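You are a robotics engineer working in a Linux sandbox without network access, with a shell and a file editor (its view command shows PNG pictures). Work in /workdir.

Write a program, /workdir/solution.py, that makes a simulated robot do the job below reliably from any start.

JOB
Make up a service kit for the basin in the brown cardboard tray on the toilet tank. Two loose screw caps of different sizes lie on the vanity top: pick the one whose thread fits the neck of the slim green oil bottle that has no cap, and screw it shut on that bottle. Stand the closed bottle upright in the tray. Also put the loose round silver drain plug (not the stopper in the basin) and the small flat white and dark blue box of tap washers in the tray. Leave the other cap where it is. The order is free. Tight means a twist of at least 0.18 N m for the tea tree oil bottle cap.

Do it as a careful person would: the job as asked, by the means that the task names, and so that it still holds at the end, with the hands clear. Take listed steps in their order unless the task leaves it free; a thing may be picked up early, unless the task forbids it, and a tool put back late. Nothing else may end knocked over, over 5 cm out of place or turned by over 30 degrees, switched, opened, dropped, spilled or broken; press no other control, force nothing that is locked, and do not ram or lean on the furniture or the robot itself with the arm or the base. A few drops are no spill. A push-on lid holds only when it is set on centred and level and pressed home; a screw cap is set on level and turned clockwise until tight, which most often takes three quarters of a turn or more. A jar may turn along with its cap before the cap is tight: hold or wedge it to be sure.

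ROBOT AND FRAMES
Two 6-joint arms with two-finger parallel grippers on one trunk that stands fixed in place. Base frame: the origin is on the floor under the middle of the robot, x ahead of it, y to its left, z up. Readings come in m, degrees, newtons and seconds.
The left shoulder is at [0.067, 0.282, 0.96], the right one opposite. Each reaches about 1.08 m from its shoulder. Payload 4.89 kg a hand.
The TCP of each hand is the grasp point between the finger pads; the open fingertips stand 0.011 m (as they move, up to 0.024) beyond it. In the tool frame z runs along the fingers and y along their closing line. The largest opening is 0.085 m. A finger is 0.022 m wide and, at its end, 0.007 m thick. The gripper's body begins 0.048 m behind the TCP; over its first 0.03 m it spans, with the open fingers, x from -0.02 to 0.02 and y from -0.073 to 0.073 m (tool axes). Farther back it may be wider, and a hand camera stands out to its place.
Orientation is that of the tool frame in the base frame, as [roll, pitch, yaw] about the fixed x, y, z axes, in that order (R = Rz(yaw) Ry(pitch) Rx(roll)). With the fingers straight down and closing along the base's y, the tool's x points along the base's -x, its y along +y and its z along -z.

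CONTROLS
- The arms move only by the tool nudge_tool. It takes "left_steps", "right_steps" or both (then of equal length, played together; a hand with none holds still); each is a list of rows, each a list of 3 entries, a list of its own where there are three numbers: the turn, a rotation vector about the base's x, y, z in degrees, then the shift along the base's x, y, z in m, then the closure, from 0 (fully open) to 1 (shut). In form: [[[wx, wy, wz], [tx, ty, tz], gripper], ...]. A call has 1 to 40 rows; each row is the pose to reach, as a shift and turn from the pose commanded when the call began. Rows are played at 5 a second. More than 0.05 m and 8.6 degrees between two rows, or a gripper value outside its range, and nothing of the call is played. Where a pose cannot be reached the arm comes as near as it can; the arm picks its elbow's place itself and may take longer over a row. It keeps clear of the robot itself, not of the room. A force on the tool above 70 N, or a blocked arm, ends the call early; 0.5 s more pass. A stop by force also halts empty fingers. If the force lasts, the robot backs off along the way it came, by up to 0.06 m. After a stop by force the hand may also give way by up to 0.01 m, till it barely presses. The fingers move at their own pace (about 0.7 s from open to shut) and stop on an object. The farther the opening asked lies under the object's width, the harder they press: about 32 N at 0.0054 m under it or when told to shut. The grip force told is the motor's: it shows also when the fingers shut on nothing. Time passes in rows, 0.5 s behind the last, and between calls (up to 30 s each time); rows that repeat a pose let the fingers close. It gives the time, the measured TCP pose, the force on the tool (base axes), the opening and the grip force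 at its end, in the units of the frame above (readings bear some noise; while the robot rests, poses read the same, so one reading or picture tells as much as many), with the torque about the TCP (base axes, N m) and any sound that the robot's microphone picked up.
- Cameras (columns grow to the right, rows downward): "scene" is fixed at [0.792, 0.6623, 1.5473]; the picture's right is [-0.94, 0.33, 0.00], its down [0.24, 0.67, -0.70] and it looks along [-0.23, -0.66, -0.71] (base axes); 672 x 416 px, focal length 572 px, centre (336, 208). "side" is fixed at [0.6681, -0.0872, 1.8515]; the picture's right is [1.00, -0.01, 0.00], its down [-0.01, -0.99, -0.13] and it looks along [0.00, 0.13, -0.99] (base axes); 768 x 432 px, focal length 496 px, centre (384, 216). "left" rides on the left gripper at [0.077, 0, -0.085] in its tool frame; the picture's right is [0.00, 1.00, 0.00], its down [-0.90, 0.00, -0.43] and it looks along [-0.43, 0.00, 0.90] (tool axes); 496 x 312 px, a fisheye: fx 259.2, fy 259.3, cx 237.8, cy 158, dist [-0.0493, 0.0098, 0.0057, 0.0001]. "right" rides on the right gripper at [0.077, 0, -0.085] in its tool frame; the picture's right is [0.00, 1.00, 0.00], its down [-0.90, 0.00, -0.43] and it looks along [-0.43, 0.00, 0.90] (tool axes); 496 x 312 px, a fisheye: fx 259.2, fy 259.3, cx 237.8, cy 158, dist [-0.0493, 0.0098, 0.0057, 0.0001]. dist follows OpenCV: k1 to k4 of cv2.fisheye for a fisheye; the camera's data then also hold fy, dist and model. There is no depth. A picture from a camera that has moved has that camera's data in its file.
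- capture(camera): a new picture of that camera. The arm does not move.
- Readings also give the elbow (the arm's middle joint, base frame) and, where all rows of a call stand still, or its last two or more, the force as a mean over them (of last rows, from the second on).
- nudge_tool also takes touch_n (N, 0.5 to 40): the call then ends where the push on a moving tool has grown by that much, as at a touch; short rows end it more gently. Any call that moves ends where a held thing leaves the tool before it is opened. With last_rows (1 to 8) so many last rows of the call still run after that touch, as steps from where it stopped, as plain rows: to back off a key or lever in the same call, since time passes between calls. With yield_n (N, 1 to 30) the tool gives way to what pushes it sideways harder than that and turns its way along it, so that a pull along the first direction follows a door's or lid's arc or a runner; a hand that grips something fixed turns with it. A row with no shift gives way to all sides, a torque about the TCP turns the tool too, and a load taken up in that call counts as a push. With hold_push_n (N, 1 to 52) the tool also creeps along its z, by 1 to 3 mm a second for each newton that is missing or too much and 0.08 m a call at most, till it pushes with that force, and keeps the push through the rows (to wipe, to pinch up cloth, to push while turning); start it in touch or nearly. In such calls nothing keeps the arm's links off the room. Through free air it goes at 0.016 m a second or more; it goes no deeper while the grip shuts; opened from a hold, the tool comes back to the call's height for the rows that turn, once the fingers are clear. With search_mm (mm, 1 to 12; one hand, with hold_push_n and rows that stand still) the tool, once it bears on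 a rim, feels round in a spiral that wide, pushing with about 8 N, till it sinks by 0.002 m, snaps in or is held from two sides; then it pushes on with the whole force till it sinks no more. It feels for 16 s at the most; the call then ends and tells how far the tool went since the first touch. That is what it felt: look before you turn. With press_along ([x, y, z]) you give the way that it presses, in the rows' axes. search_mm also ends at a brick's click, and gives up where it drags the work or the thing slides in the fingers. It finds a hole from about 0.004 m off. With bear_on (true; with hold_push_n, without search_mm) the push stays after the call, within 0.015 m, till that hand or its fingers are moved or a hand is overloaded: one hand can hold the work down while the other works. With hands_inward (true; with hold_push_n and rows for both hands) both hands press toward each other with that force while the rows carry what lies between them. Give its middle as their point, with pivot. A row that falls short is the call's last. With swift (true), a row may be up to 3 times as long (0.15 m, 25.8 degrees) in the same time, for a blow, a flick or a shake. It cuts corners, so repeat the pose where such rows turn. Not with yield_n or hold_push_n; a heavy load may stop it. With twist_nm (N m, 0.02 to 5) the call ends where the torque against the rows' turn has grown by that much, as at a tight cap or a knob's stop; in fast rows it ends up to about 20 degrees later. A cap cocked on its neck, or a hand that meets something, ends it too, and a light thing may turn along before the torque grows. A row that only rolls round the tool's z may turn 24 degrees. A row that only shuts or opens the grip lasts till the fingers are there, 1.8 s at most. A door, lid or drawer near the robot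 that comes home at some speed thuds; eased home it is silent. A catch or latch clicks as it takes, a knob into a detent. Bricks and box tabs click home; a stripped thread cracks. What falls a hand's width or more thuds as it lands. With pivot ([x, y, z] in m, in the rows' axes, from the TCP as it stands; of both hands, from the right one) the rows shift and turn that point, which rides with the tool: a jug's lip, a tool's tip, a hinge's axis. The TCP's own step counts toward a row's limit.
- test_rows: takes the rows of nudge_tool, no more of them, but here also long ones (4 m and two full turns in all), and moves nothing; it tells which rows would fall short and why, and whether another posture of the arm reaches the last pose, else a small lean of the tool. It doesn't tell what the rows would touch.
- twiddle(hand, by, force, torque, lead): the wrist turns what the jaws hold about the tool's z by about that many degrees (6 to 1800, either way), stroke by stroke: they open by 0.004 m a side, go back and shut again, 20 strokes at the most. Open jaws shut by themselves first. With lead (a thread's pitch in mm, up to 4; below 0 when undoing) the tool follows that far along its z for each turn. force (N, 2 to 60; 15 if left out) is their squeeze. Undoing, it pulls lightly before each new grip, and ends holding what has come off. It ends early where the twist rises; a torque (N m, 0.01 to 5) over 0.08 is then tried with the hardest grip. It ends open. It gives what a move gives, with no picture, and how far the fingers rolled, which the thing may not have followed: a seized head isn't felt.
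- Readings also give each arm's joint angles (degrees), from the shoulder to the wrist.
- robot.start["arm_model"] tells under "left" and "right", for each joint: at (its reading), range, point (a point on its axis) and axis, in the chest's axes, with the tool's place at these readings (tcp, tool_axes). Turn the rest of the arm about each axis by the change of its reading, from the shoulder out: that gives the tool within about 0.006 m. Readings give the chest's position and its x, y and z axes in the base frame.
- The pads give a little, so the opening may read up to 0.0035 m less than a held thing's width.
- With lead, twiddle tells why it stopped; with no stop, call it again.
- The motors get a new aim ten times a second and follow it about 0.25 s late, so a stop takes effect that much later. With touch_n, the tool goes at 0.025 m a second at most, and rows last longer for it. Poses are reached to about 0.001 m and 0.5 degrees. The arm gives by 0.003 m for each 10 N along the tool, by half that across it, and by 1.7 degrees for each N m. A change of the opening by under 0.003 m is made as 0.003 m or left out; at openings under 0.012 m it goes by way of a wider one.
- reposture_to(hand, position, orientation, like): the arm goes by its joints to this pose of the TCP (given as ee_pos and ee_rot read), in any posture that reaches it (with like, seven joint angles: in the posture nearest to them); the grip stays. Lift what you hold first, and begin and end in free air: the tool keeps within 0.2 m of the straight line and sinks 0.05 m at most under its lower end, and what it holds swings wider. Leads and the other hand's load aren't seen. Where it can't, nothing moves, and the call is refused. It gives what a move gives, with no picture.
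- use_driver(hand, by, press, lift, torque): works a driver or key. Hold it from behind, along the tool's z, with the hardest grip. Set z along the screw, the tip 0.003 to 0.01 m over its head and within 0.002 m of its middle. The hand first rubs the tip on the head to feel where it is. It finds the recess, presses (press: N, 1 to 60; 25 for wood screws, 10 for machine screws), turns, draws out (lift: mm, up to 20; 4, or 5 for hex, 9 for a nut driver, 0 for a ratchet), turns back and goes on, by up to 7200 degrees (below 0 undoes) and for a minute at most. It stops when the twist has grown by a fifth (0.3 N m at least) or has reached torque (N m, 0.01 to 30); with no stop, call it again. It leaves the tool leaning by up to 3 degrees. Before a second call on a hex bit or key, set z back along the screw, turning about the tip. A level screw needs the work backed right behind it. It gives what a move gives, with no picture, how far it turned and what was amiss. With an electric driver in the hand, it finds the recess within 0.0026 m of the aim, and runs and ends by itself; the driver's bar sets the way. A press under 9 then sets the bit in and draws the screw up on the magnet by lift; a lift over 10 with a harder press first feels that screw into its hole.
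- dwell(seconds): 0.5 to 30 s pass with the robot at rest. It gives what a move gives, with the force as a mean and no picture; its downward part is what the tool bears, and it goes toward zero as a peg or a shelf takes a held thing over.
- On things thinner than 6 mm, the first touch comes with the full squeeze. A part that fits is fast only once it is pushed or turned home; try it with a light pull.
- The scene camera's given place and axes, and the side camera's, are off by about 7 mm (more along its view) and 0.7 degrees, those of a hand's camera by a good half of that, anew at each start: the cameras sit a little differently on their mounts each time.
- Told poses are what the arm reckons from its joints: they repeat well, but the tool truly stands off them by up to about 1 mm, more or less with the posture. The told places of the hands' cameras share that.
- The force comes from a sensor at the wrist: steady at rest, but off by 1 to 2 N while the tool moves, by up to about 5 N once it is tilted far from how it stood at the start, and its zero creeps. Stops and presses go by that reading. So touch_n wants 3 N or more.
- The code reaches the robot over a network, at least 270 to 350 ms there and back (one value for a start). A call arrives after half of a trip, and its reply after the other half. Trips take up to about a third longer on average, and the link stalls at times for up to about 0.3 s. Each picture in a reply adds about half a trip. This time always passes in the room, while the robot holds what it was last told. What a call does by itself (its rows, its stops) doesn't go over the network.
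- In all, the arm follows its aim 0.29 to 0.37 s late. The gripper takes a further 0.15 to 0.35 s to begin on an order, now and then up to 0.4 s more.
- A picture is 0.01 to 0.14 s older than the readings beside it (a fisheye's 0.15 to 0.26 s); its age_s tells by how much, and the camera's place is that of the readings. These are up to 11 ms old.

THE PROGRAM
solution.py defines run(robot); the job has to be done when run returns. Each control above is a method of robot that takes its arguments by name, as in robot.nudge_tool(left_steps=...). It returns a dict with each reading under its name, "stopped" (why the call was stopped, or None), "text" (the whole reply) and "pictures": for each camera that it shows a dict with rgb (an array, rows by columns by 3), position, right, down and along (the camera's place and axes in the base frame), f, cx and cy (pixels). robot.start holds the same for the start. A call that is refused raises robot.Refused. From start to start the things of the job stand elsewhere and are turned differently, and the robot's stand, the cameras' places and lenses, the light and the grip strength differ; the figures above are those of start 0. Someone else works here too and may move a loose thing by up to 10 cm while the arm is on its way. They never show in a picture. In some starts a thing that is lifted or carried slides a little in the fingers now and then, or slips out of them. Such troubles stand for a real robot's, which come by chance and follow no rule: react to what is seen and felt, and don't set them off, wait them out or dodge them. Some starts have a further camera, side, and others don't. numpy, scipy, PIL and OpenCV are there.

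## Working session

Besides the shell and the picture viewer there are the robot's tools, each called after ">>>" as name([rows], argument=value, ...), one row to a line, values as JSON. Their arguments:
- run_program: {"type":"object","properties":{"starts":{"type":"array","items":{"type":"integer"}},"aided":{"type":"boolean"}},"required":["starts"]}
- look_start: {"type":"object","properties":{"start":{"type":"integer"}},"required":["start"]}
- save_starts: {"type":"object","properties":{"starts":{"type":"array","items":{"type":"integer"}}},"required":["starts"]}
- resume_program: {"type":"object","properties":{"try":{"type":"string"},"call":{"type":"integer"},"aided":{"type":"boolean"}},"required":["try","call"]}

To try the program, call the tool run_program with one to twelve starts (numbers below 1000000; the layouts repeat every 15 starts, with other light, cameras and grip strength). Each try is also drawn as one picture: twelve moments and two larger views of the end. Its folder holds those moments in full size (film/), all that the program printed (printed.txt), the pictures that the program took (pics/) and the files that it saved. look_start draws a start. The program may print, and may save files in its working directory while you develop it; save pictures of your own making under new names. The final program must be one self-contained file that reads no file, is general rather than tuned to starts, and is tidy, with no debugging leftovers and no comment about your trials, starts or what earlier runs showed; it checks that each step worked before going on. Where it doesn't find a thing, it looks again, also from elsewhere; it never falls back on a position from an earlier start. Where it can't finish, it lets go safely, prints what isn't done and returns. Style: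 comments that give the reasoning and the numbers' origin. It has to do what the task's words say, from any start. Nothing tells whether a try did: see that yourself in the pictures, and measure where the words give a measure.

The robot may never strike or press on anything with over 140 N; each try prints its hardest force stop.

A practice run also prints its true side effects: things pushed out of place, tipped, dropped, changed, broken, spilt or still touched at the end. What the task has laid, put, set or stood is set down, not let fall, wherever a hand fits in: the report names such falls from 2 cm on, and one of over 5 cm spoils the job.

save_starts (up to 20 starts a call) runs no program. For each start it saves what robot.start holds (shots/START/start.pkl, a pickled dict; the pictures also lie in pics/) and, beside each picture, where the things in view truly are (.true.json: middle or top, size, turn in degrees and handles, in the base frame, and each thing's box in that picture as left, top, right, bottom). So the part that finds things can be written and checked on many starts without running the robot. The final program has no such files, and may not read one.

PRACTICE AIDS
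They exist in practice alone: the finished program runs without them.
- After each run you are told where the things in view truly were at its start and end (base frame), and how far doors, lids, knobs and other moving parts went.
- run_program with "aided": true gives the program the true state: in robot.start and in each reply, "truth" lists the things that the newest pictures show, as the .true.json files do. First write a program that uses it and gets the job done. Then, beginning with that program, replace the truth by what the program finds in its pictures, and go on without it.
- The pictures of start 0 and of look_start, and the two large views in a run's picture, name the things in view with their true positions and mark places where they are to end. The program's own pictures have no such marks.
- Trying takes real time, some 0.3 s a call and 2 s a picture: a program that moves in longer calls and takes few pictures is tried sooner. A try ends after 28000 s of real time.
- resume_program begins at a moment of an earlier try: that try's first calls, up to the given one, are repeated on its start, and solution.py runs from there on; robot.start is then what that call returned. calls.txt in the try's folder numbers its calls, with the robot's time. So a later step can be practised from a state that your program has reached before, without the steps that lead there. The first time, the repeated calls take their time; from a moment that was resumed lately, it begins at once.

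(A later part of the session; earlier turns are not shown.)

```bash
cd /workdir; cat build.sh; wc -l src/*.py; cat src/a_head.py src/c_move.py
```

```text
#!/bin/bash
# build.sh [extra files]: concatenates the sources into solution.py
cd /workdir; cat src/a_head.py src/b_see.py src/c_move.py src/d_job.py "$@" > solution.py; python -m py_compile solution.py && wc -l solution.py
  154 src/a_head.py
  339 src/b_see.py
  302 src/c_move.py
  578 src/d_job.py
 1373 total
"""Make up the service kit: drain plug, washer box and the capped oil bottle go into the tray.

The right hand puts the plug and the box in the tray. The left hand stands the bottle on the
vanity and holds it while the right hand screws the small cap on and then carries it over.
Everything is found with the two hand cameras, by fitting the things' outlines to edges in the
pictures. Every pick and every set-down is checked, and begun again from a fresh look if it failed.

Lengths are in m, angles in degrees, places in the base frame unless said otherwise.
"""

import itertools
from dataclasses import dataclass, field, replace

import cv2
import numpy as np
from scipy import ndimage
from scipy.spatial import KDTree
from scipy.spatial.transform import Rotation

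# Heights of the furniture and sizes of the things, as measured on them.
TOP = 0.780                 # vanity top
TRAY_FLOOR = 0.723
TRAY_RIM = 0.755
TRAY_HALF = np.array([0.080, 0.150])
BASKET_FOOT = 0.434         # from the vanity's front edge
BOX_HALF = np.array([0.0325, 0.045])
BOX_HEIGHT = 0.025
PLUG_RADIUS = 0.034
PLUG_HEIGHT = 0.027
BOTTLE_RADIUS = 0.0137
BOTTLE_LENGTH = 0.145
CLOSED_LENGTH = 0.150       # with the cap tight
CAP_RADIUS = 0.0098
CAP_HEIGHT = 0.020
CAP_SEAT = 0.012            # how far the cap slips over the neck before the thread takes
FULL_OPENING = 0.085

SIZES = {                   # half length, half width and height, standing upright
    'bottle': (BOTTLE_RADIUS, BOTTLE_RADIUS, BOTTLE_LENGTH),
    'closed bottle': (BOTTLE_RADIUS, BOTTLE_RADIUS, CLOSED_LENGTH),
    'box': (*BOX_HALF, BOX_HEIGHT),
    'plug': (PLUG_RADIUS, PLUG_RADIUS, PLUG_HEIGHT),
    'wide cap': (0.0175, 0.0175, CAP_HEIGHT),
    'cap': (CAP_RADIUS, CAP_RADIUS, CAP_HEIGHT),
}

X, Y, Z = np.eye(3)
DOWN = np.diag([-1.0, 1.0, -1.0])           # fingers down, closing along y, camera towards -x


class Setback(Exception):
    """A step did not work; it may be begun again from a fresh look."""


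def turn(axis, degrees):
    return Rotation.from_rotvec(np.radians(degrees) * axis).as_matrix()


def unit(v):
    return v / np.linalg.norm(v, axis=-1, keepdims=True)


def wrap(degrees):
    return (degrees + 180) % 360 - 180


def bearing(v):
    return np.degrees(np.arctan2(v[1], v[0]))


def rotation_between(start, end):
    return Rotation.from_matrix(end @ start.T).as_rotvec(degrees=True)


def along_edges(corners, spacing):
    """Points along a polyline, at most `spacing` apart."""
    return np.concatenate([np.linspace(a, b, 2 + int(np.linalg.norm(b - a) / spacing))
                           for a, b in zip(corners[:-1], corners[1:])])


@dataclass(frozen=True)
class Thing:
    """What was seen: the kind, the point of the support under its middle, and its turn about z."""
    kind: str
    at: np.ndarray
    yaw: float = 0.0

    @property
    def name(self):
        return self.kind.removeprefix('lying ').removeprefix('upturned ')

    @property
    def upright(self):
        return self.kind == self.name

    def frame(self):
        """The middle of its foot, and its axes with z from foot to top, whichever way up it is."""
        radius, _, height = SIZES[self.name]
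        if self.kind.startswith('lying'):
            return self.world((-height / 2, 0, radius)), turn(Z, self.yaw) @ turn(Y, 90)
        if self.kind.startswith('upturned'):
            return self.world((0, 0, height)), turn(Z, self.yaw) @ turn(Y, 180)
        return self.at, turn(Z, self.yaw)

    def world(self, points):
        return np.asarray(points) @ turn(Z, self.yaw).T + self.at

    def local(self, points):
        return (np.asarray(points) - self.at) @ turn(Z, self.yaw)

    def moved(self, dx, dy, dyaw=0.0):
        return replace(self, at=self.at + [dx, dy, 0], yaw=wrap(self.yaw + dyaw))


# ------------------------------------------------------------------------------------------------
# The hand's shape, in the tool frame
# ------------------------------------------------------------------------------------------------

def fingertip(opening):
    """How far the tips stand beyond the TCP: they swing out from 0.011 to 0.024 as they shut."""
    return np.interp(opening, [0.028, 0.040, 0.065, FULL_OPENING], [0.024, 0.023, 0.018, 0.011])


def prism(x0, x1, section):
    """Points on the sides of a (y, z) section drawn out from x0 to x1."""
    rim = along_edges(np.array(section + section[:1], float), 0.008)
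    return np.array([(x, *p) for x in np.linspace(x0, x1, 3) for p in rim])


def finger_parts(opening):
    """Pad, pad carrier, inner and outer link of each finger; the knuckles span 0.073 a side when open."""
    pad, tip, knuckle = opening / 2, fingertip(opening), 0.048 + 0.29 * opening
    one = [prism(-0.011, 0.011, [(pad, tip), (pad + 0.0075, tip), (pad + 0.0075, tip - 0.041), (pad, tip - 0.041)]),
           prism(-0.011, 0.011, [(pad + 0.004, tip - 0.011), (pad + 0.013, tip - 0.011), (pad + 0.018, tip - 0.045),
                                 (pad + 0.004, tip - 0.045)]),
           prism(-0.019, 0.019, [(pad + 0.001, tip - 0.042), (pad + 0.015, tip - 0.040), (0.020, -0.093), (0.006, -0.093)]),
           prism(-0.010, 0.010, [(pad + 0.010, tip - 0.045), (knuckle, -0.045), (knuckle, -0.093), (0.030, -0.093)])]
    return one + [part * [1, -1, 1] for part in one]


def slab(x0, x1, half_y, z0, z1):
    return prism(x0, x1, [(-half_y, z0), (half_y, z0), (half_y, z1), (-half_y, z1)])


HAND_BODY = np.concatenate([
    slab(-0.038, 0.038, 0.038, -0.075, -0.160),     # palm
    slab(-0.065, -0.038, 0.020, -0.070, -0.120),    # cable block opposite the camera
    slab(0.057, 0.100, 0.020, -0.075, -0.125),      # camera
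    slab(-0.050, 0.050, 0.050, -0.160, -0.260),     # wrist
])


def hand_points(opening):
    return np.concatenate(finger_parts(opening) + [HAND_BODY])


# ------------------------------------------------------------------------------------------------
# Grasps
# ------------------------------------------------------------------------------------------------

def hand_turn(yaw, pitch=0, roll=0):
    """Fingers down, then leant about their closing line by `pitch`, across it by `roll`, and turned by `yaw`."""
    return turn(Z, yaw) @ turn(X, roll) @ turn(Y, pitch) @ DOWN


def lean_and_yaw(tool):
    """The tool's orientation as a turn about the vertical followed by the least lean (a rotation vector)."""
    lean = Rotation.align_vectors(tool[:, 2], -Z)[0]
    return lean.as_rotvec(degrees=True), bearing(lean.inv().apply(-tool[:, 0]))


def outline(name):
    """Points on the sides of a thing, in its upright frame."""
    half_x, half_y, height = SIZES[name]
    if name == 'box':
        return np.concatenate([along_edges(rectangle(-half_x, half_x, -half_y, half_y, z), 0.008) for z in (0, height)])
    return lathe(*[(z, half_x) for z in np.linspace(0, height, 2 + int(height / 0.015))])[::2]


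@dataclass(frozen=True)
class Grasp:
    """How a thing sits in the hand: its upright frame in the tool's frame."""
    kind: str
    foot: np.ndarray
    axes: np.ndarray

    @classmethod
    def of(cls, thing, tcp, tool):
        foot, axes = thing.frame()
        return cls(thing.kind, (foot - tcp) @ tool, tool.T @ axes)

    @property
    def name(self):
        return Thing(self.kind, Z).name

    def holding(self, foot, axes):
        """The hand's pose that gives the thing this frame."""
        tool = axes @ self.axes.T
        return foot - tool @ self.foot, tool

    def on(self, thing):
        return self.holding(*thing.frame())

    def thing_at(self, kind, at, hand_yaw):
        """The thing at a place, turned so that the hand that holds it has the given yaw."""
        return Thing(kind, at, wrap(hand_yaw - lean_and_yaw(self.on(Thing(kind, at))[1])[1]))

    def slid(self, across, deeper, tilt=0.0):
        """The grasp after the thing has moved between the pads, which leave it three ways to go."""
        pad, swing = 0.012 * Z, turn(Y, tilt)
        return replace(self, foot=pad + swing @ (self.foot - pad) + [across, 0, deeper], axes=swing @ self.axes)

    def to_tool(self, points):
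        return self.foot + points @ self.axes.T


# For each thing: the opening that passes round it, the width read on it, and the opening that grips it.
# The carton gets the full squeeze from 0.005 under its width, and no more than that.
JAWS = {'plug': (0.040, 0.0205, 0.0), 'box': (0.077, 0.0655, 0.060), 'cap': (0.040, 0.020, 0.0),
        'bottle': (0.046, 0.0275, 0.0), 'closed bottle': (0.044, 0.020, 0.0)}
HOLD_HEIGHT = 0.072         # mid-body: clear of the right hand above, and the left one clears the top below
HOLD_PITCH = 80             # nearly level, with the wrist raised over the basin's rim
HOLD_YAWS = (65, 55, 75, 45, 85)    # the left hand comes from over the basin, where the right one never is


def from_above(thing, tool, point, lowest):
    """A grasp whose axis passes through a point of the thing, with the pads reaching down to `lowest`."""
    opening, width, _ = JAWS[thing.name]
    pads = np.concatenate([part for gap in (opening, width) for part in finger_parts(gap)[::4]])
    spare = point[2] + (pads @ tool[2]).min() - lowest
    return Grasp.of(thing, thing.world(point) - tool[:, 2] * spare / tool[2, 2], tool)


def grasps(thing, facing, pitches):
    """The ways to take a thing from above, best first. `facing` is the yaw with the wrist at mid-range."""
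    yaws = [facing + aside for aside in sorted(range(-150, 151, 15), key=abs)]
    if thing.kind == 'box':
        # Only its 0.065 side fits the jaws. Leaning across it keeps the knuckles off the basket; beyond
        # 12 degrees the higher pad would miss the box.
        return [from_above(thing, hand_turn(thing.yaw + yaw, pitch, roll), (0, y, BOX_HEIGHT / 2), 0.002)
                for roll in (0, 6, -6, 11, -11) for y in (0, -0.012, 0.012) for pitch in pitches for yaw in (-90, 90)]
    if thing.kind.startswith('lying'):
        # A positive pitch leans the hand towards the thing's top, so that it is above it once that is stood up.
        stations = [0.0] if thing.name == 'cap' else [0.0, -0.012, 0.012, -0.024, 0.024]
        return [from_above(thing, hand_turn(thing.yaw + yaw, sign * pitch), (x, 0, SIZES[thing.name][0]), 0.002)
                for yaw, sign in [(180, -1), (0, 1)] for pitch in pitches for x in stations]
    # Round things are taken by their top: the plug by its knob, above the dome, and a cap by its upper 0.016.
    height = SIZES[thing.name][2]
    reach = 0.014 if thing.name == 'plug' else 0.016
    return [from_above(thing, hand_turn(yaw, pitch), (0, 0, height - reach / 2), height - reach)
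            for pitch in pitches for yaw in yaws]


def side_grasps(bottle):
    """The left hand's holds on the standing bottle, which lies 0.011 beyond the TCP, mid-pad."""
    tools = [hand_turn(yaw, HOLD_PITCH) for yaw in HOLD_YAWS]
    return [Grasp.of(bottle, bottle.at + HOLD_HEIGHT * Z - 0.011 * tool[:, 2], tool) for tool in tools]


def quarter_turned(grasp):
    """The grasp by which to put a cap down a quarter turn nearer to upright: upturned, lying, standing."""
    kind = 'cap' if grasp.axes[2, 2] < 0 else 'lying cap'           # the hand has to end above it
    if grasp.kind != 'lying cap':
        # It is round: count its turn so that it will lie with the hand above it.
        grasp = replace(grasp, axes=grasp.axes @ turn(Z, bearing(grasp.axes[2])))
    if kind == grasp.kind:
        return grasp
    # The hand turns by 75 degrees only, which keeps its camera off the top; the cap tips the rest.
    up_now, up_then = (grasp.axes @ Thing(k, Z).frame()[1][2] for k in (grasp.kind, kind))
    swing = turn(unit(np.cross(up_then, up_now)), 15)
    middle = grasp.to_tool(CAP_HEIGHT / 2 * Z)
    return Grasp(kind, middle + swing @ (grasp.foot - middle), swing @ grasp.axes)


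def grasp_seen(view, grasp, guesses, spread):
    """The grasp that best explains the picture, from guesses (across, deeper, tilt), and the fit's quality."""
    pattern = PATTERNS[grasp.name]
    image, fits = view.channel(pattern.channel), []
    for guess in guesses:
        x, quality, visible = fit_edges(
            view, image, pattern, lambda x: view.tcp + grasp.slid(*(guess + x)).to_tool(pattern.vertices) @ view.tool.T,
            spread, (8, 5, 3, 2, 2))
        fits.append((quality * min(1.0, visible / 0.3), guess + x))
    quality, x = max(fits, key=lambda fit: fit[0])
    return grasp.slid(*x), quality


# ------------------------------------------------------------------------------------------------
# Moving
# ------------------------------------------------------------------------------------------------

class Hand:
    """One arm: its readings, its moves and its camera."""

    def __init__(self, robot, readings, side):
        self.robot, self.readings, self.side = robot, readings, side
        self.base = np.array([0.060, 0.420 if side == 'left' else -0.420, 0.960])       # on the first joint's axis
        self.opening = FULL_OPENING     # as last told to the fingers
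        self.mount = None               # the camera's offset from its told place
        self.grasp = None

    def reading(self, name):
        return np.array(self.readings[f'{self.side}_{name}'])

    @property
    def tcp(self):
        return self.reading('ee_pos')

    @property
    def tool(self):
        return Rotation.from_euler('xyz', self.reading('ee_rot'), degrees=True).as_matrix()

    @property
    def width(self):
        return float(self.reading('gripper_width'))

    # The arm's lengths below are those of robot.start['arm_model'].

    def facing(self, place):
        """The way the arm points with its wrist there, 0.133 beside its plane: the yaw at which the roll is zero."""
        way = place - self.base
        return bearing(way) + np.sign(self.base[1]) * np.degrees(np.arcsin(0.133 / np.hypot(*way[:2])))

    def wrist_angles(self, tcp, tool):
        """The lean and the yaw, the latter counted within the wrist's range of 175 to either side."""
        lean, yaw = lean_and_yaw(tool)
        middle = self.facing(tcp - 0.242 * tool[:, 2])
        return lean, middle + wrap(yaw - middle)

    def may_reach(self, tcp, tool):
        """A quick sieve before asking the robot: upper arm and forearm together are 0.817 long."""
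        wrist = tcp - 0.242 * tool[:, 2]
        middle = self.facing(wrist)
        plane = turn(Z, middle)
        out, _, up = (wrist - 0.1 * unit(np.cross(tool[:, 2], plane[:, 1]) + 1e-9) - self.base) @ plane
        return np.hypot(out, up) < 0.810 and abs(wrap(lean_and_yaw(tool)[1] - middle)) < 168

    def glide(self, places, tool, step=0.025):
        """Poses from here through the places, turning evenly on the way, as the wrist's range allows."""
        places = np.array([self.tcp, *places])
        way = np.cumsum(np.r_[0, np.linalg.norm(np.diff(places, axis=0), axis=1) + 1e-6])
        (lean, yaw), (end_lean, end_yaw) = self.wrist_angles(self.tcp, self.tool), self.wrist_angles(places[-1], tool)
        count = 1 + int(max(way[-1] / step, (np.linalg.norm(end_lean - lean) + abs(end_yaw - yaw)) / 7))
        return [(np.array([np.interp(share * way[-1], way, axis) for axis in places.T]),
                 turn(lean + share * (end_lean - lean), 1) @ hand_turn(yaw + share * (end_yaw - yaw)))
                for share in np.arange(1, count + 1) / count]

    def rows(self, steps):
        closure = 1 - self.opening / FULL_OPENING
        return {f'{self.side}_steps': [[np.asarray(spin, float).tolist(), np.asarray(shift, float).tolist(), closure]
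                                       for spin, shift in steps]}

    def steps_to(self, poses):
        return [(rotation_between(self.tool, tool), tcp - self.tcp) for tcp, tool in poses]

    def can_follow(self, poses):
        few = poses[::-max(3, 1 + len(poses) // 30)][::-1]
        return 'every row is in reach' in self.robot.test_rows(**self.rows(self.steps_to(few)))['text']

    def play(self, steps, **options):
        """Run rows of (turn, shift); true if something stopped them. Fingers that have shut further hold nothing."""
        self.readings.update(self.robot.nudge_tool(**self.rows(steps), **options))
        if self.grasp and self.width < self.opening + 0.002:
            name, self.grasp = self.grasp.name, None
            raise Setback(f'the {name} slipped out')
        return bool(self.readings['stopped'])

    def follow(self, poses):
        """Go through free air, 24 rows at a time so that no call turns by more than half a turn."""
        for first in range(0, len(poses), 24):
            if self.play(self.steps_to(poses[first:first + 24])):
                raise Setback(f"the {self.side} hand was stopped: {self.readings['stopped']}")
            tcp, tool = poses[:first + 24][-1]
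            if np.linalg.norm(self.tcp - tcp) > 0.005 or np.linalg.norm(rotation_between(self.tool, tool)) > 3:
                raise Setback(f'the {self.side} hand fell short')

    def move(self, tcp, tool=None, step=0.015):
        self.follow(self.glide([tcp], self.tool if tool is None else tool, step))

    def feel(self, tcp, force):
        """Go slowly towards a place; true if the push grew by `force` on the way."""
        return self.play(self.steps_to(self.glide([tcp], self.tool, 0.005)), touch_n=force)

    @property
    def roll(self):
        """With the fingers down: how far the wrist is from mid-range, anticlockwise seen from above."""
        return wrap(lean_and_yaw(self.tool)[1] - self.facing(self.tcp))

    def roll_to(self, roll, per_row=8, **options):
        """Turn about the vertical through the TCP; true if stopped."""
        angles = np.linspace(0, roll - self.roll, 2 + int(abs(roll - self.roll) / per_row))[1:]
        return self.play([(angle * Z, 0 * Z) for angle in angles], **options)

    def unwind(self, tcp):
        """Go by the joints to a place with the fingers down, in the kind of posture that the arm began in."""
        self.readings.update(self.robot.reposture_to(hand=self.side, position=tcp.tolist(), orientation=[180, 0, 180],
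                                                     like=list(self.robot.start[f'{self.side}_joint angles'])))

    def set_jaws(self, opening):
        if opening != self.opening:
            self.opening = opening
            self.play([(0 * Z, 0 * Z)])

    def look(self):
        picture = self.robot.capture(camera=self.side)['pictures'][self.side]
        return View(picture, self.tcp, self.tool, self.width, 0 * Z if self.mount is None else self.mount)


@dataclass(frozen=True)
class Block:
    """Something to keep clear of: a rounded rectangle in a frame, from the floor up to `top`."""
    frame: Thing
    x: tuple
    y: tuple
    top: float
    corner: float = 0.0
    hollow: bool = False

    @classmethod
    def round(cls, thing, radius, top):
        return cls(thing, (-radius, radius), (-radius, radius), top, radius)

    @classmethod
    def of(cls, thing):
        half_x, half_y, height = SIZES[thing.name]
        if thing.kind.startswith('lying'):
            half_x, height = height / 2, 2 * half_y
        elif thing.kind != 'box':
            return cls.round(thing, half_x, thing.at[2] + height)
        return cls(thing, (-half_x, half_x), (-half_y, half_y), thing.at[2] + height)

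    def distance(self, points):
        """How far the points are from the block; below zero inside it."""
        low, high = np.transpose([self.x, self.y])
        out = np.abs(self.frame.local(points)[..., :2] - (low + high) / 2) - (high - low) / 2 + self.corner
        beside = np.linalg.norm(np.maximum(out, 0), axis=-1) + np.minimum(out.max(-1), 0) - self.corner
        if self.hollow:
            beside = np.abs(beside) - 0.003
        above = points[..., 2] - self.top
        return np.hypot(np.maximum(beside, 0), np.maximum(above, 0)) + np.minimum(np.maximum(beside, above), 0)


def clearances(points, poses, obstacles):
    """For each pose of the tool, the least distance of its points from the obstacles."""
    places = np.array([tcp + points @ tool.T for tcp, tool in poses])
    return np.min([obstacle.distance(places).min(1) for obstacle in obstacles], 0)


class OtherHand:
    """The other hand as an obstacle; 0.01 is taken off for the gaps between its points."""

    def __init__(self, hand):
        self.tree = KDTree(hand.tcp + hand_points(hand.width) @ hand.tool.T)

    def distance(self, points):
        return np.minimum(self.tree.query(points, distance_upper_bound=0.04)[0], 0.04) - 0.01
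```

```bash
cd /workdir; cat src/b_see.py
```

```text
# ------------------------------------------------------------------------------------------------
# Seeing
# ------------------------------------------------------------------------------------------------

class View:
    """One picture of a fisheye hand camera, with its geometry and its colour channels."""

    def __init__(self, picture, tcp, tool, opening, mount):
        self.tcp, self.tool, self.opening = tcp, tool, opening
        self.eye = np.array(picture['position']) + tool @ mount
        self.axes = np.array([picture['right'], picture['down'], picture['along']])
        self.focal = np.array([picture['f'], picture['fy']])
        self.centre = np.array([picture['cx'], picture['cy']]) - 0.5      # arrays index a pixel's middle
        self.lens = [*picture['dist'][::-1], 1.0]

        # The palest quarter of any view here is white enamel: scale it to 200 to undo cast and exposure.
        rgb = picture['rgb'].astype(np.float32)
        pale = rgb.min(2)
        red, green, blue = np.moveaxis(rgb * 200 / rgb[pale >= np.percentile(pale, 75)].mean(0), 2, 0)
        self.channels = {'dark': -red, 'white': blue, 'green': green - np.maximum(red, blue),
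                         'brown': red - blue, 'navy': blue - red}
        # The bottle's glossy label loses its colour at the edges, but stays darker than the top.
        self.channels['deep green'] = self.channels['green'] - 0.2 * red

        self.hidden = np.zeros(pale.shape, bool)
        self.hide_fingers(tcp, tool, opening)

    def hide_fingers(self, tcp, tool, opening):
        fingers = np.zeros(self.hidden.shape, np.uint8)
        for part in finger_parts(opening):
            seen = self.pixels(tcp + part @ tool.T)
            cv2.fillConvexPoly(fingers, cv2.convexHull(seen.round().astype(np.int32)), 1)
        self.hidden |= ndimage.binary_dilation(fingers, np.ones((3, 3)))

    def channel(self, name):
        """The channel, with NaN where fingers are in the way."""
        return np.where(self.hidden, np.nan, self.channels[name])

    def pixels(self, points):
        q = (points - self.eye) @ self.axes.T
        off_axis = np.maximum(np.hypot(q[..., 0], q[..., 1]), 1e-9)
        angle = np.arctan2(off_axis, q[..., 2])
        radius = angle * np.polyval(self.lens, angle ** 2)
        return self.centre + self.focal * q[..., :2] * (radius / off_axis)[..., None]

    def values(self, name, points):
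        return sample(self.channel(name), self.pixels(points))

    def silhouette(self, body):
        """The outline of a convex body as index pairs, clockwise in the picture."""
        q = (body - self.eye) @ self.axes.T
        flat = 1000 * q[:, :2] / np.maximum(q[:, 2:], 0.01)
        hull = cv2.convexHull(flat.astype(np.float32), returnPoints=False)[:, 0]
        return np.stack([hull, np.roll(hull, -1)], 1)


def sample(image, pixels):
    return ndimage.map_coordinates(image, [pixels[..., 1], pixels[..., 0]], order=1, cval=np.nan)


def lathe(*profile):
    """Vertices of a body of revolution about z, from (height, radius) pairs."""
    angles = np.linspace(0, 2 * np.pi, 32, endpoint=False)
    return np.array([(r * np.cos(a), r * np.sin(a), z) for z, r in profile for a in angles])


def ring(z, radius):
    points = lathe((z, radius))
    return np.concatenate([points, points[:1]])


def rectangle(x0, x1, y0, y1, z):
    return np.array([(x0, y0, z), (x1, y0, z), (x1, y1, z), (x0, y1, z), (x0, y0, z)], float)


def laid(body, length, radius):
    """The body on its side, with its upper end towards +x."""
    return (body - length / 2 * Z) @ turn(Y, 90).T + radius * Z


@dataclass
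class Pattern:
    """How a kind of thing shows: edges across which `channel` rises towards the inside."""
    channel: str
    levels: tuple                               # heights at which the outline is looked for from above
    bodies: list = field(default_factory=list)  # convex parts, which show by their silhouettes
    lines: list = field(default_factory=list)   # polylines, inside on the left seen from above
    yaws: tuple = (0,)                          # the turns to search
    signed: bool = True                         # chrome and white on white may show either way
    contrast: float = 8.0                       # least step of an edge, with white at 200
    quality: float = 0.6                        # least share of the visible outline that has to be found
    visible: float = 0.5                        # least share of the outline that has to be in view

    def __post_init__(self):
        self.vertices = np.concatenate(self.bodies + self.lines)

    def edges(self, vertices, outline):
        """Index pairs into the vertices, inside on the right as seen."""
        pairs, first = [], 0
        for body in self.bodies:
            pairs.append(first + outline(vertices[first:first + len(body)]))
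            first += len(body)
        for line in self.lines:
            pairs.append(first + np.arange(len(line) - 1)[:, None] + [1, 0])
            first += len(line)
        return np.concatenate(pairs)

    def from_above(self):
        """Points of the outline every 4 mm, and the direction in which the inside lies at each."""
        def outline(body):
            hull = cv2.convexHull((1000 * body[:, :2]).astype(np.float32), clockwise=True, returnPoints=False)[:, 0]
            return np.stack([hull, np.roll(hull, -1)], 1)
        start, end = self.vertices[self.edges(self.vertices, outline).T]
        which, share = spread_along(np.linalg.norm(end - start, axis=1), 0.004)
        way = (end - start)[which]
        return start[which] + share * way, np.arctan2(way[:, 1], way[:, 0]) - np.pi / 2


def spread_along(lengths, spacing):
    """Even stations over a chain of edges: on which edge each lies, and how far along it."""
    ends = np.cumsum(lengths)
    stations = np.arange(spacing / 2, ends[-1], spacing)
    which = np.searchsorted(ends, stations)
    return which, (1 - (ends[which] - stations) / lengths[which])[:, None]


BODY = lathe((0, 0.012), (0.005, BOTTLE_RADIUS), (0.105, BOTTLE_RADIUS), (0.116, 0.0126), (0.128, 0.0096))
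NECK = lathe((0.129, 0.0068), (BOTTLE_LENGTH, 0.0068))
CAP = lathe((0, CAP_RADIUS), (0.0185, CAP_RADIUS), (CAP_HEIGHT, 0.0086))
CAP_ON = CAP + (CLOSED_LENGTH - CAP_HEIGHT) * Z
ALL_ROUND = tuple(range(-180, 180, 5))
PATTERNS = {
    # The vanity's frame has its origin at the front right corner; the basket's foot ends the white top.
    'vanity': Pattern('white', (0,), yaws=tuple(range(-10, 11)), contrast=20,
                      lines=[np.array([(0, 0.30, 0), (0, 0, 0), (0.42, 0, 0)]),
                             np.array([(BASKET_FOOT, 0.01, 0), (BASKET_FOOT, 0.15, 0)])]),
    'basket': Pattern('white', (0,), lines=[np.array([(0, -0.06, 0), (0, 0.07, 0)])], contrast=15, quality=0.4),
    'tray': Pattern('brown', (TRAY_RIM - TRAY_FLOOR,), yaws=tuple(range(-45, 46, 3)), quality=0.5, visible=0.3,
                    bodies=[np.concatenate([rectangle(-TRAY_HALF[0], TRAY_HALF[0], -TRAY_HALF[1], TRAY_HALF[1], z)[:4]
                                            for z in (-0.003, TRAY_RIM - TRAY_FLOOR)])]),
    # The plug's rim, and the crease where its dome begins.
    'plug': Pattern('dark', (0.006,), lines=[ring(0.005, PLUG_RADIUS), ring(0.0085, 0.027)], signed=False,
                    contrast=6, quality=0.5),
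    # The dark blue stripe along one side of the lid, and the thin line along the other.
    'box': Pattern('dark', (BOX_HEIGHT,), yaws=ALL_ROUND, contrast=12, quality=0.5,
                   lines=[rectangle(-BOX_HALF[0], -0.020, -BOX_HALF[1], BOX_HALF[1], BOX_HEIGHT),
                          np.array([(0.031, BOX_HALF[1], BOX_HEIGHT), (0.031, -BOX_HALF[1], BOX_HEIGHT)])]),
    # The mouthwash cap is 0.035 wide: far too wide for the 0.0136 neck, which the green one just covers.
    'wide cap': Pattern('white', (CAP_HEIGHT,), lines=[ring(CAP_HEIGHT, 0.016)], contrast=4),
    'cap': Pattern('dark', (CAP_RADIUS,), bodies=[CAP], contrast=15),
    'upturned cap': Pattern('dark', (CAP_RADIUS,), bodies=[CAP_HEIGHT * Z - CAP], contrast=15),
    'lying cap': Pattern('dark', (CAP_RADIUS,), bodies=[laid(CAP, CAP_HEIGHT, CAP_RADIUS)], contrast=15,
                         yaws=tuple(range(-90, 90, 15))),
    'lying bottle': Pattern('deep green', (BOTTLE_RADIUS,), yaws=ALL_ROUND, contrast=5, quality=0.45,
                            bodies=[laid(part, BOTTLE_LENGTH, BOTTLE_RADIUS) for part in (BODY, NECK)]),
    'lying closed bottle': Pattern('deep green', (BOTTLE_RADIUS,), yaws=ALL_ROUND, contrast=5, quality=0.45,
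                                   bodies=[laid(part, BOTTLE_LENGTH, BOTTLE_RADIUS) for part in (BODY, CAP_ON)]),
    'bottle': Pattern('deep green', (0.01, 0.06, 0.11), bodies=[BODY, NECK], contrast=5, quality=0.45),
    'closed bottle': Pattern('deep green', (0.01, 0.06, 0.11), bodies=[BODY, CAP_ON], contrast=5, quality=0.45),
}


def fit_edges(view, image, pattern, place, spread, reaches=(6, 4, 2, 2)):
    """Pull a pattern onto the edges in the image.

    `place` turns a vector of corrections into the pattern's vertices; `spread` is how large each
    correction is likely to be. Each round looks `reach` pixels to both sides of the outline.
    Returns the corrections, the share of the visible outline that lies on an edge, and the share
    of the outline that is visible.
    """
    spread = np.array(spread, float)
    x = np.zeros(len(spread))
    for reach in reaches:
        vertices = place(x)
        pairs = pattern.edges(vertices, view.silhouette)
        start, end = view.pixels(vertices)[pairs.T]
        lengths = np.linalg.norm(end - start, axis=1) + 1e-9
        which, share = spread_along(lengths, min(max(1.5, lengths.sum() / 300), lengths.sum()))

        def stations(x, share=share):
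            a, b = place(x)[pairs[which].T]
            return view.pixels(a + share * (b - a))

        here = stations(x)
        along = unit(stations(x, share + 0.01) - here + 1e-12)
        inward = along[:, ::-1] * [-1, 1]
        offsets = np.arange(-reach, reach + 0.1, 0.25)
        across = here[:, None] + offsets[:, None] * inward[:, None]
        rise = sum(side * sample(image, across + (0.75 * side * inward + k * along)[:, None])
                   for side in (1, -1) for k in (-1, 0, 1)) / 3
        visible = np.isfinite(rise[:, np.abs(offsets) <= 1]).all(1)
        rise = np.nan_to_num(rise if pattern.signed else np.abs(rise))
        strongest = np.argmax(rise * (1 - 0.3 * (offsets / reach) ** 2), 1)
        peak = rise[np.arange(len(here)), strongest]
        crest = np.maximum(rise - 0.6 * peak[:, None], 0) * (np.abs(offsets - offsets[strongest, None]) < 1.1)
        miss = (crest * offsets).sum(1) / (crest.sum(1) + 1e-9)
        edge = here + miss[:, None] * inward
        slant = np.nan_to_num(sample(image, edge + 0.75 * along) - sample(image, edge - 0.75 * along))
        found = visible & (peak > np.maximum(pattern.contrast, 1.5 * np.abs(slant)))

        slopes = np.stack([((stations(x + 0.01 * d) - here) * inward).sum(1) / 0.01 for d in np.diag(spread)], 1)
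        step = np.zeros(len(x))
        for power in (1, 1, 2, 2, 2):           # stray edges are weighted down harder each time
            weighted = slopes.T * found / (1 + ((miss - slopes @ step) / (0.3 * reach)) ** 2) ** power
            step = np.linalg.solve(weighted @ slopes + np.eye(len(x)), weighted @ miss - x / spread)
        x = x + step * spread
    on_edge = found & (np.abs(miss - slopes @ step) < 1.2)
    return x, on_edge.sum() / max(visible.sum(), 1), visible.mean()


def refine(view, thing, reaches=(6, 4, 2, 2)):
    """The thing where its outline fits best on its support, with the fit's two shares."""
    pattern = PATTERNS[thing.kind]
    x, quality, visible = fit_edges(view, view.channel(pattern.channel), pattern,
                                    lambda x: thing.moved(*x).world(pattern.vertices), [0.005, 0.005, 4], reaches)
    return thing.moved(*x), quality, visible


def candidates(view, kind, around, radius):
    """The places near `around` where the edges of a top-down map run most like the pattern's, best first."""
    pattern, cell = PATTERNS[kind], 0.002
    points, inside = pattern.from_above()
    margin = 2 + int(np.linalg.norm(points[:, :2], axis=1).max() / cell)
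    half = int(radius / cell)
    steps = cell * np.arange(-half - margin, half + margin + 1)
    grid = np.stack(np.meshgrid(steps, steps, pattern.levels, indexing='ij'), -1) + around
    dx, dy = (ndimage.gaussian_filter(np.nan_to_num(d), (1, 1, 0))
              for d in np.gradient(view.values(pattern.channel, grid), axis=(0, 1)))
    # An edge counts by its direction, and by its strength only up to a limit, so that print cannot outvote
    # an outline. Doubling the angles makes dark-to-light and light-to-dark the same.
    fold = 1 if pattern.signed else 2
    strength = np.hypot(dx, dy)
    edges = strength / (strength + pattern.contrast) * np.exp(1j * fold * np.arctan2(dy, dx))
    edges = edges.mean(2).astype(np.complex64)
    size = 2 * half + 1
    best, best_yaw = np.full((size, size), -1.0), np.zeros((size, size))
    for yaw in pattern.yaws:
        cells = margin + np.round(points @ turn(Z, yaw).T / cell).astype(int)
        phases = np.exp(-1j * fold * (inside + np.radians(yaw))).astype(np.complex64)
        score = sum(edges[i:i + size, j:j + size] * phase for (i, j, _), phase in zip(cells, phases)).real / len(cells)
        best_yaw[score > best] = yaw
        best = np.maximum(best, score)
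    peaks = np.argwhere((best == ndimage.maximum_filter(best, 7)) & (best > 0.08))
    return [(Thing(kind, around + [(i - half) * cell, (j - half) * cell, 0], best_yaw[i, j]), best[i, j])
            for i, j in sorted(peaks, key=lambda p: -best[tuple(p)])]


def patch(view, thing, name, x0, x1, y0, y1, z):
    """The visible values of a channel on a rectangle that lies on the thing."""
    grid = np.stack(np.meshgrid(np.linspace(x0, x1, 9), np.linspace(y0, y1, 25), [z]), -1).reshape(-1, 3)
    values = view.values(name, thing.world(grid))
    return values[np.isfinite(values)] if np.isfinite(values).any() else np.zeros(1)


def looks_right(view, thing):
    """What lies inside the outline tells the thing from look-alikes."""
    if thing.kind == 'box':
        # Across the lid: the blue stripe, a blank strip, then black lettering on the same white.
        stripe, blank, letters = (-patch(view, thing, 'dark', x0, x1, -0.033, 0.033, BOX_HEIGHT)
                                  for x0, x1 in [(-0.030, -0.022), (-0.014, -0.008), (0.004, 0.014)])
        white = np.percentile(blank, 20)
        return (np.median(patch(view, thing, 'navy', -0.030, -0.022, -0.04, 0.04, BOX_HEIGHT)) > 10
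                and np.median(stripe) < 0.6 * white and np.percentile(letters, 15) < 0.85 * white
                and np.percentile(letters, 90) > 0.65 * white)
    if thing.kind == 'plug':
        # Chrome has no colour of its own, and the knob mirrors both light and dark.
        colour = [np.median(np.abs(patch(view, thing, name, -0.02, 0.02, -0.02, 0.02, 0.01)))
                  for name in ('brown', 'green')]
        return max(colour) < 30 and np.ptp(patch(view, thing, 'dark', -0.008, 0.008, -0.008, 0.008, 0.02)) > 40
    if thing.kind == 'wide cap':
        top = patch(view, thing, 'white', -0.009, 0.009, -0.009, 0.009, CAP_HEIGHT)
        return top.min() > 150 and top.std() < 8
    if thing.name == 'cap':
        # Dark green, but for a highlight and the hole.
        foot, axes = thing.frame()
        wall = foot + lathe(*[(z, 0.0088) for z in (0.002, 0.010, 0.018)]) @ axes.T
        green, dark = (np.nanpercentile(view.values(name, wall), 75) for name in ('green', 'dark'))
        return green > 3 and dark > -70
    if thing.name.endswith('bottle'):
        # Green all along its axis, but for the white lettering.
        foot, axes = thing.frame()
        green = view.values('green', foot + np.linspace(0.005, 0.135, 27)[:, None] * axes[:, 2])
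        return np.sum(green > 3) > 4 * np.sum(green <= 3)
    return True


def spot(view, kinds, around, radius, allowed=lambda thing: True, expected=None):
    """The best sighting of any of the kinds within `radius` of the point on a support, or None."""
    guesses = [(expected, 0.3)] if expected else []
    for kind in kinds:
        guesses += [c for c in candidates(view, kind, around, radius) if allowed(c[0])][:6]
    best, best_score = None, 0.0
    for guess, likeness in guesses:
        pattern = PATTERNS[guess.kind]
        # Unsigned edges can catch on their neighbours, so those fits also start from a little aside.
        nudges = [(0, 0)] if pattern.signed else [(0, 0), (0.005, 0), (-0.005, 0), (0, 0.005), (0, -0.005)]
        thing, quality, visible = max((refine(view, guess.moved(*d)) for d in nudges), key=lambda fit: fit[1])
        score = quality * (1 + visible) + likeness
        if quality > pattern.quality and visible > pattern.visible and score > best_score and looks_right(view, thing):
            best, best_score = thing, score
    return best


def right_way_round(view, cap, known):
    """The cap's ends have the same outline, but the top shows green (5 and more) and the hole black (1 or less)."""
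    foot, axes = cap.frame()
    facing = unit(view.eye - foot) @ axes[:, 2]
    if abs(facing) > 0.6:
        end = foot + lathe(*[(CAP_HEIGHT * (facing > 0), r) for r in (0.001, 0.003, 0.005)]) @ axes.T
        wrong = (np.nanmedian(view.values('green', end)) < 2.5) == (facing > 0)
    else:
        wrong = known and known.frame()[1][:, 2] @ axes[:, 2] < -0.3
    if wrong and cap.kind == 'lying cap':
        return cap.moved(0, 0, 180)
    return replace(cap, kind='upturned cap' if cap.upright else 'cap') if wrong else cap


def mount_error(view):
    """Where the camera really sits, from how it sees its own finger pads at an opening of 0.04.

    The told place is off by several mm, and the cap fits its neck within 1 mm. The pads' outline
    (measured on the gripper) is fixed to the TCP, so this makes the camera true right at the grip.
    """
    pad, near, tip = view.opening / 2 - 0.00015, 0.0098, 0.0197
    left = np.array([(near, pad + 0.0072, tip - 0.007), (near, pad + 0.0072, tip), (near, pad, tip), (-near, pad, tip),
                     (-near, pad, tip - 0.0365), (-near, pad + 0.003, tip - 0.0365)])
    pads = Pattern('dark', (0,), lines=[left, (left * [1, -1, 1])[::-1]], contrast=15)
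    fits = []
    for guess in itertools.product((0, -0.005, 0.005), repeat=3):
        x, quality, _ = fit_edges(view, view.channels['dark'], pads,
                                  lambda x: view.tcp + (pads.vertices - guess - x) @ view.tool.T,
                                  [0.004] * 3, (12, 8, 5, 3, 2, 2))
        fits.append((quality, guess + x))
        if quality > 0.95:
            break
    quality, error = max(fits, key=lambda fit: fit[0])
    return error if quality > 0.85 else None
```

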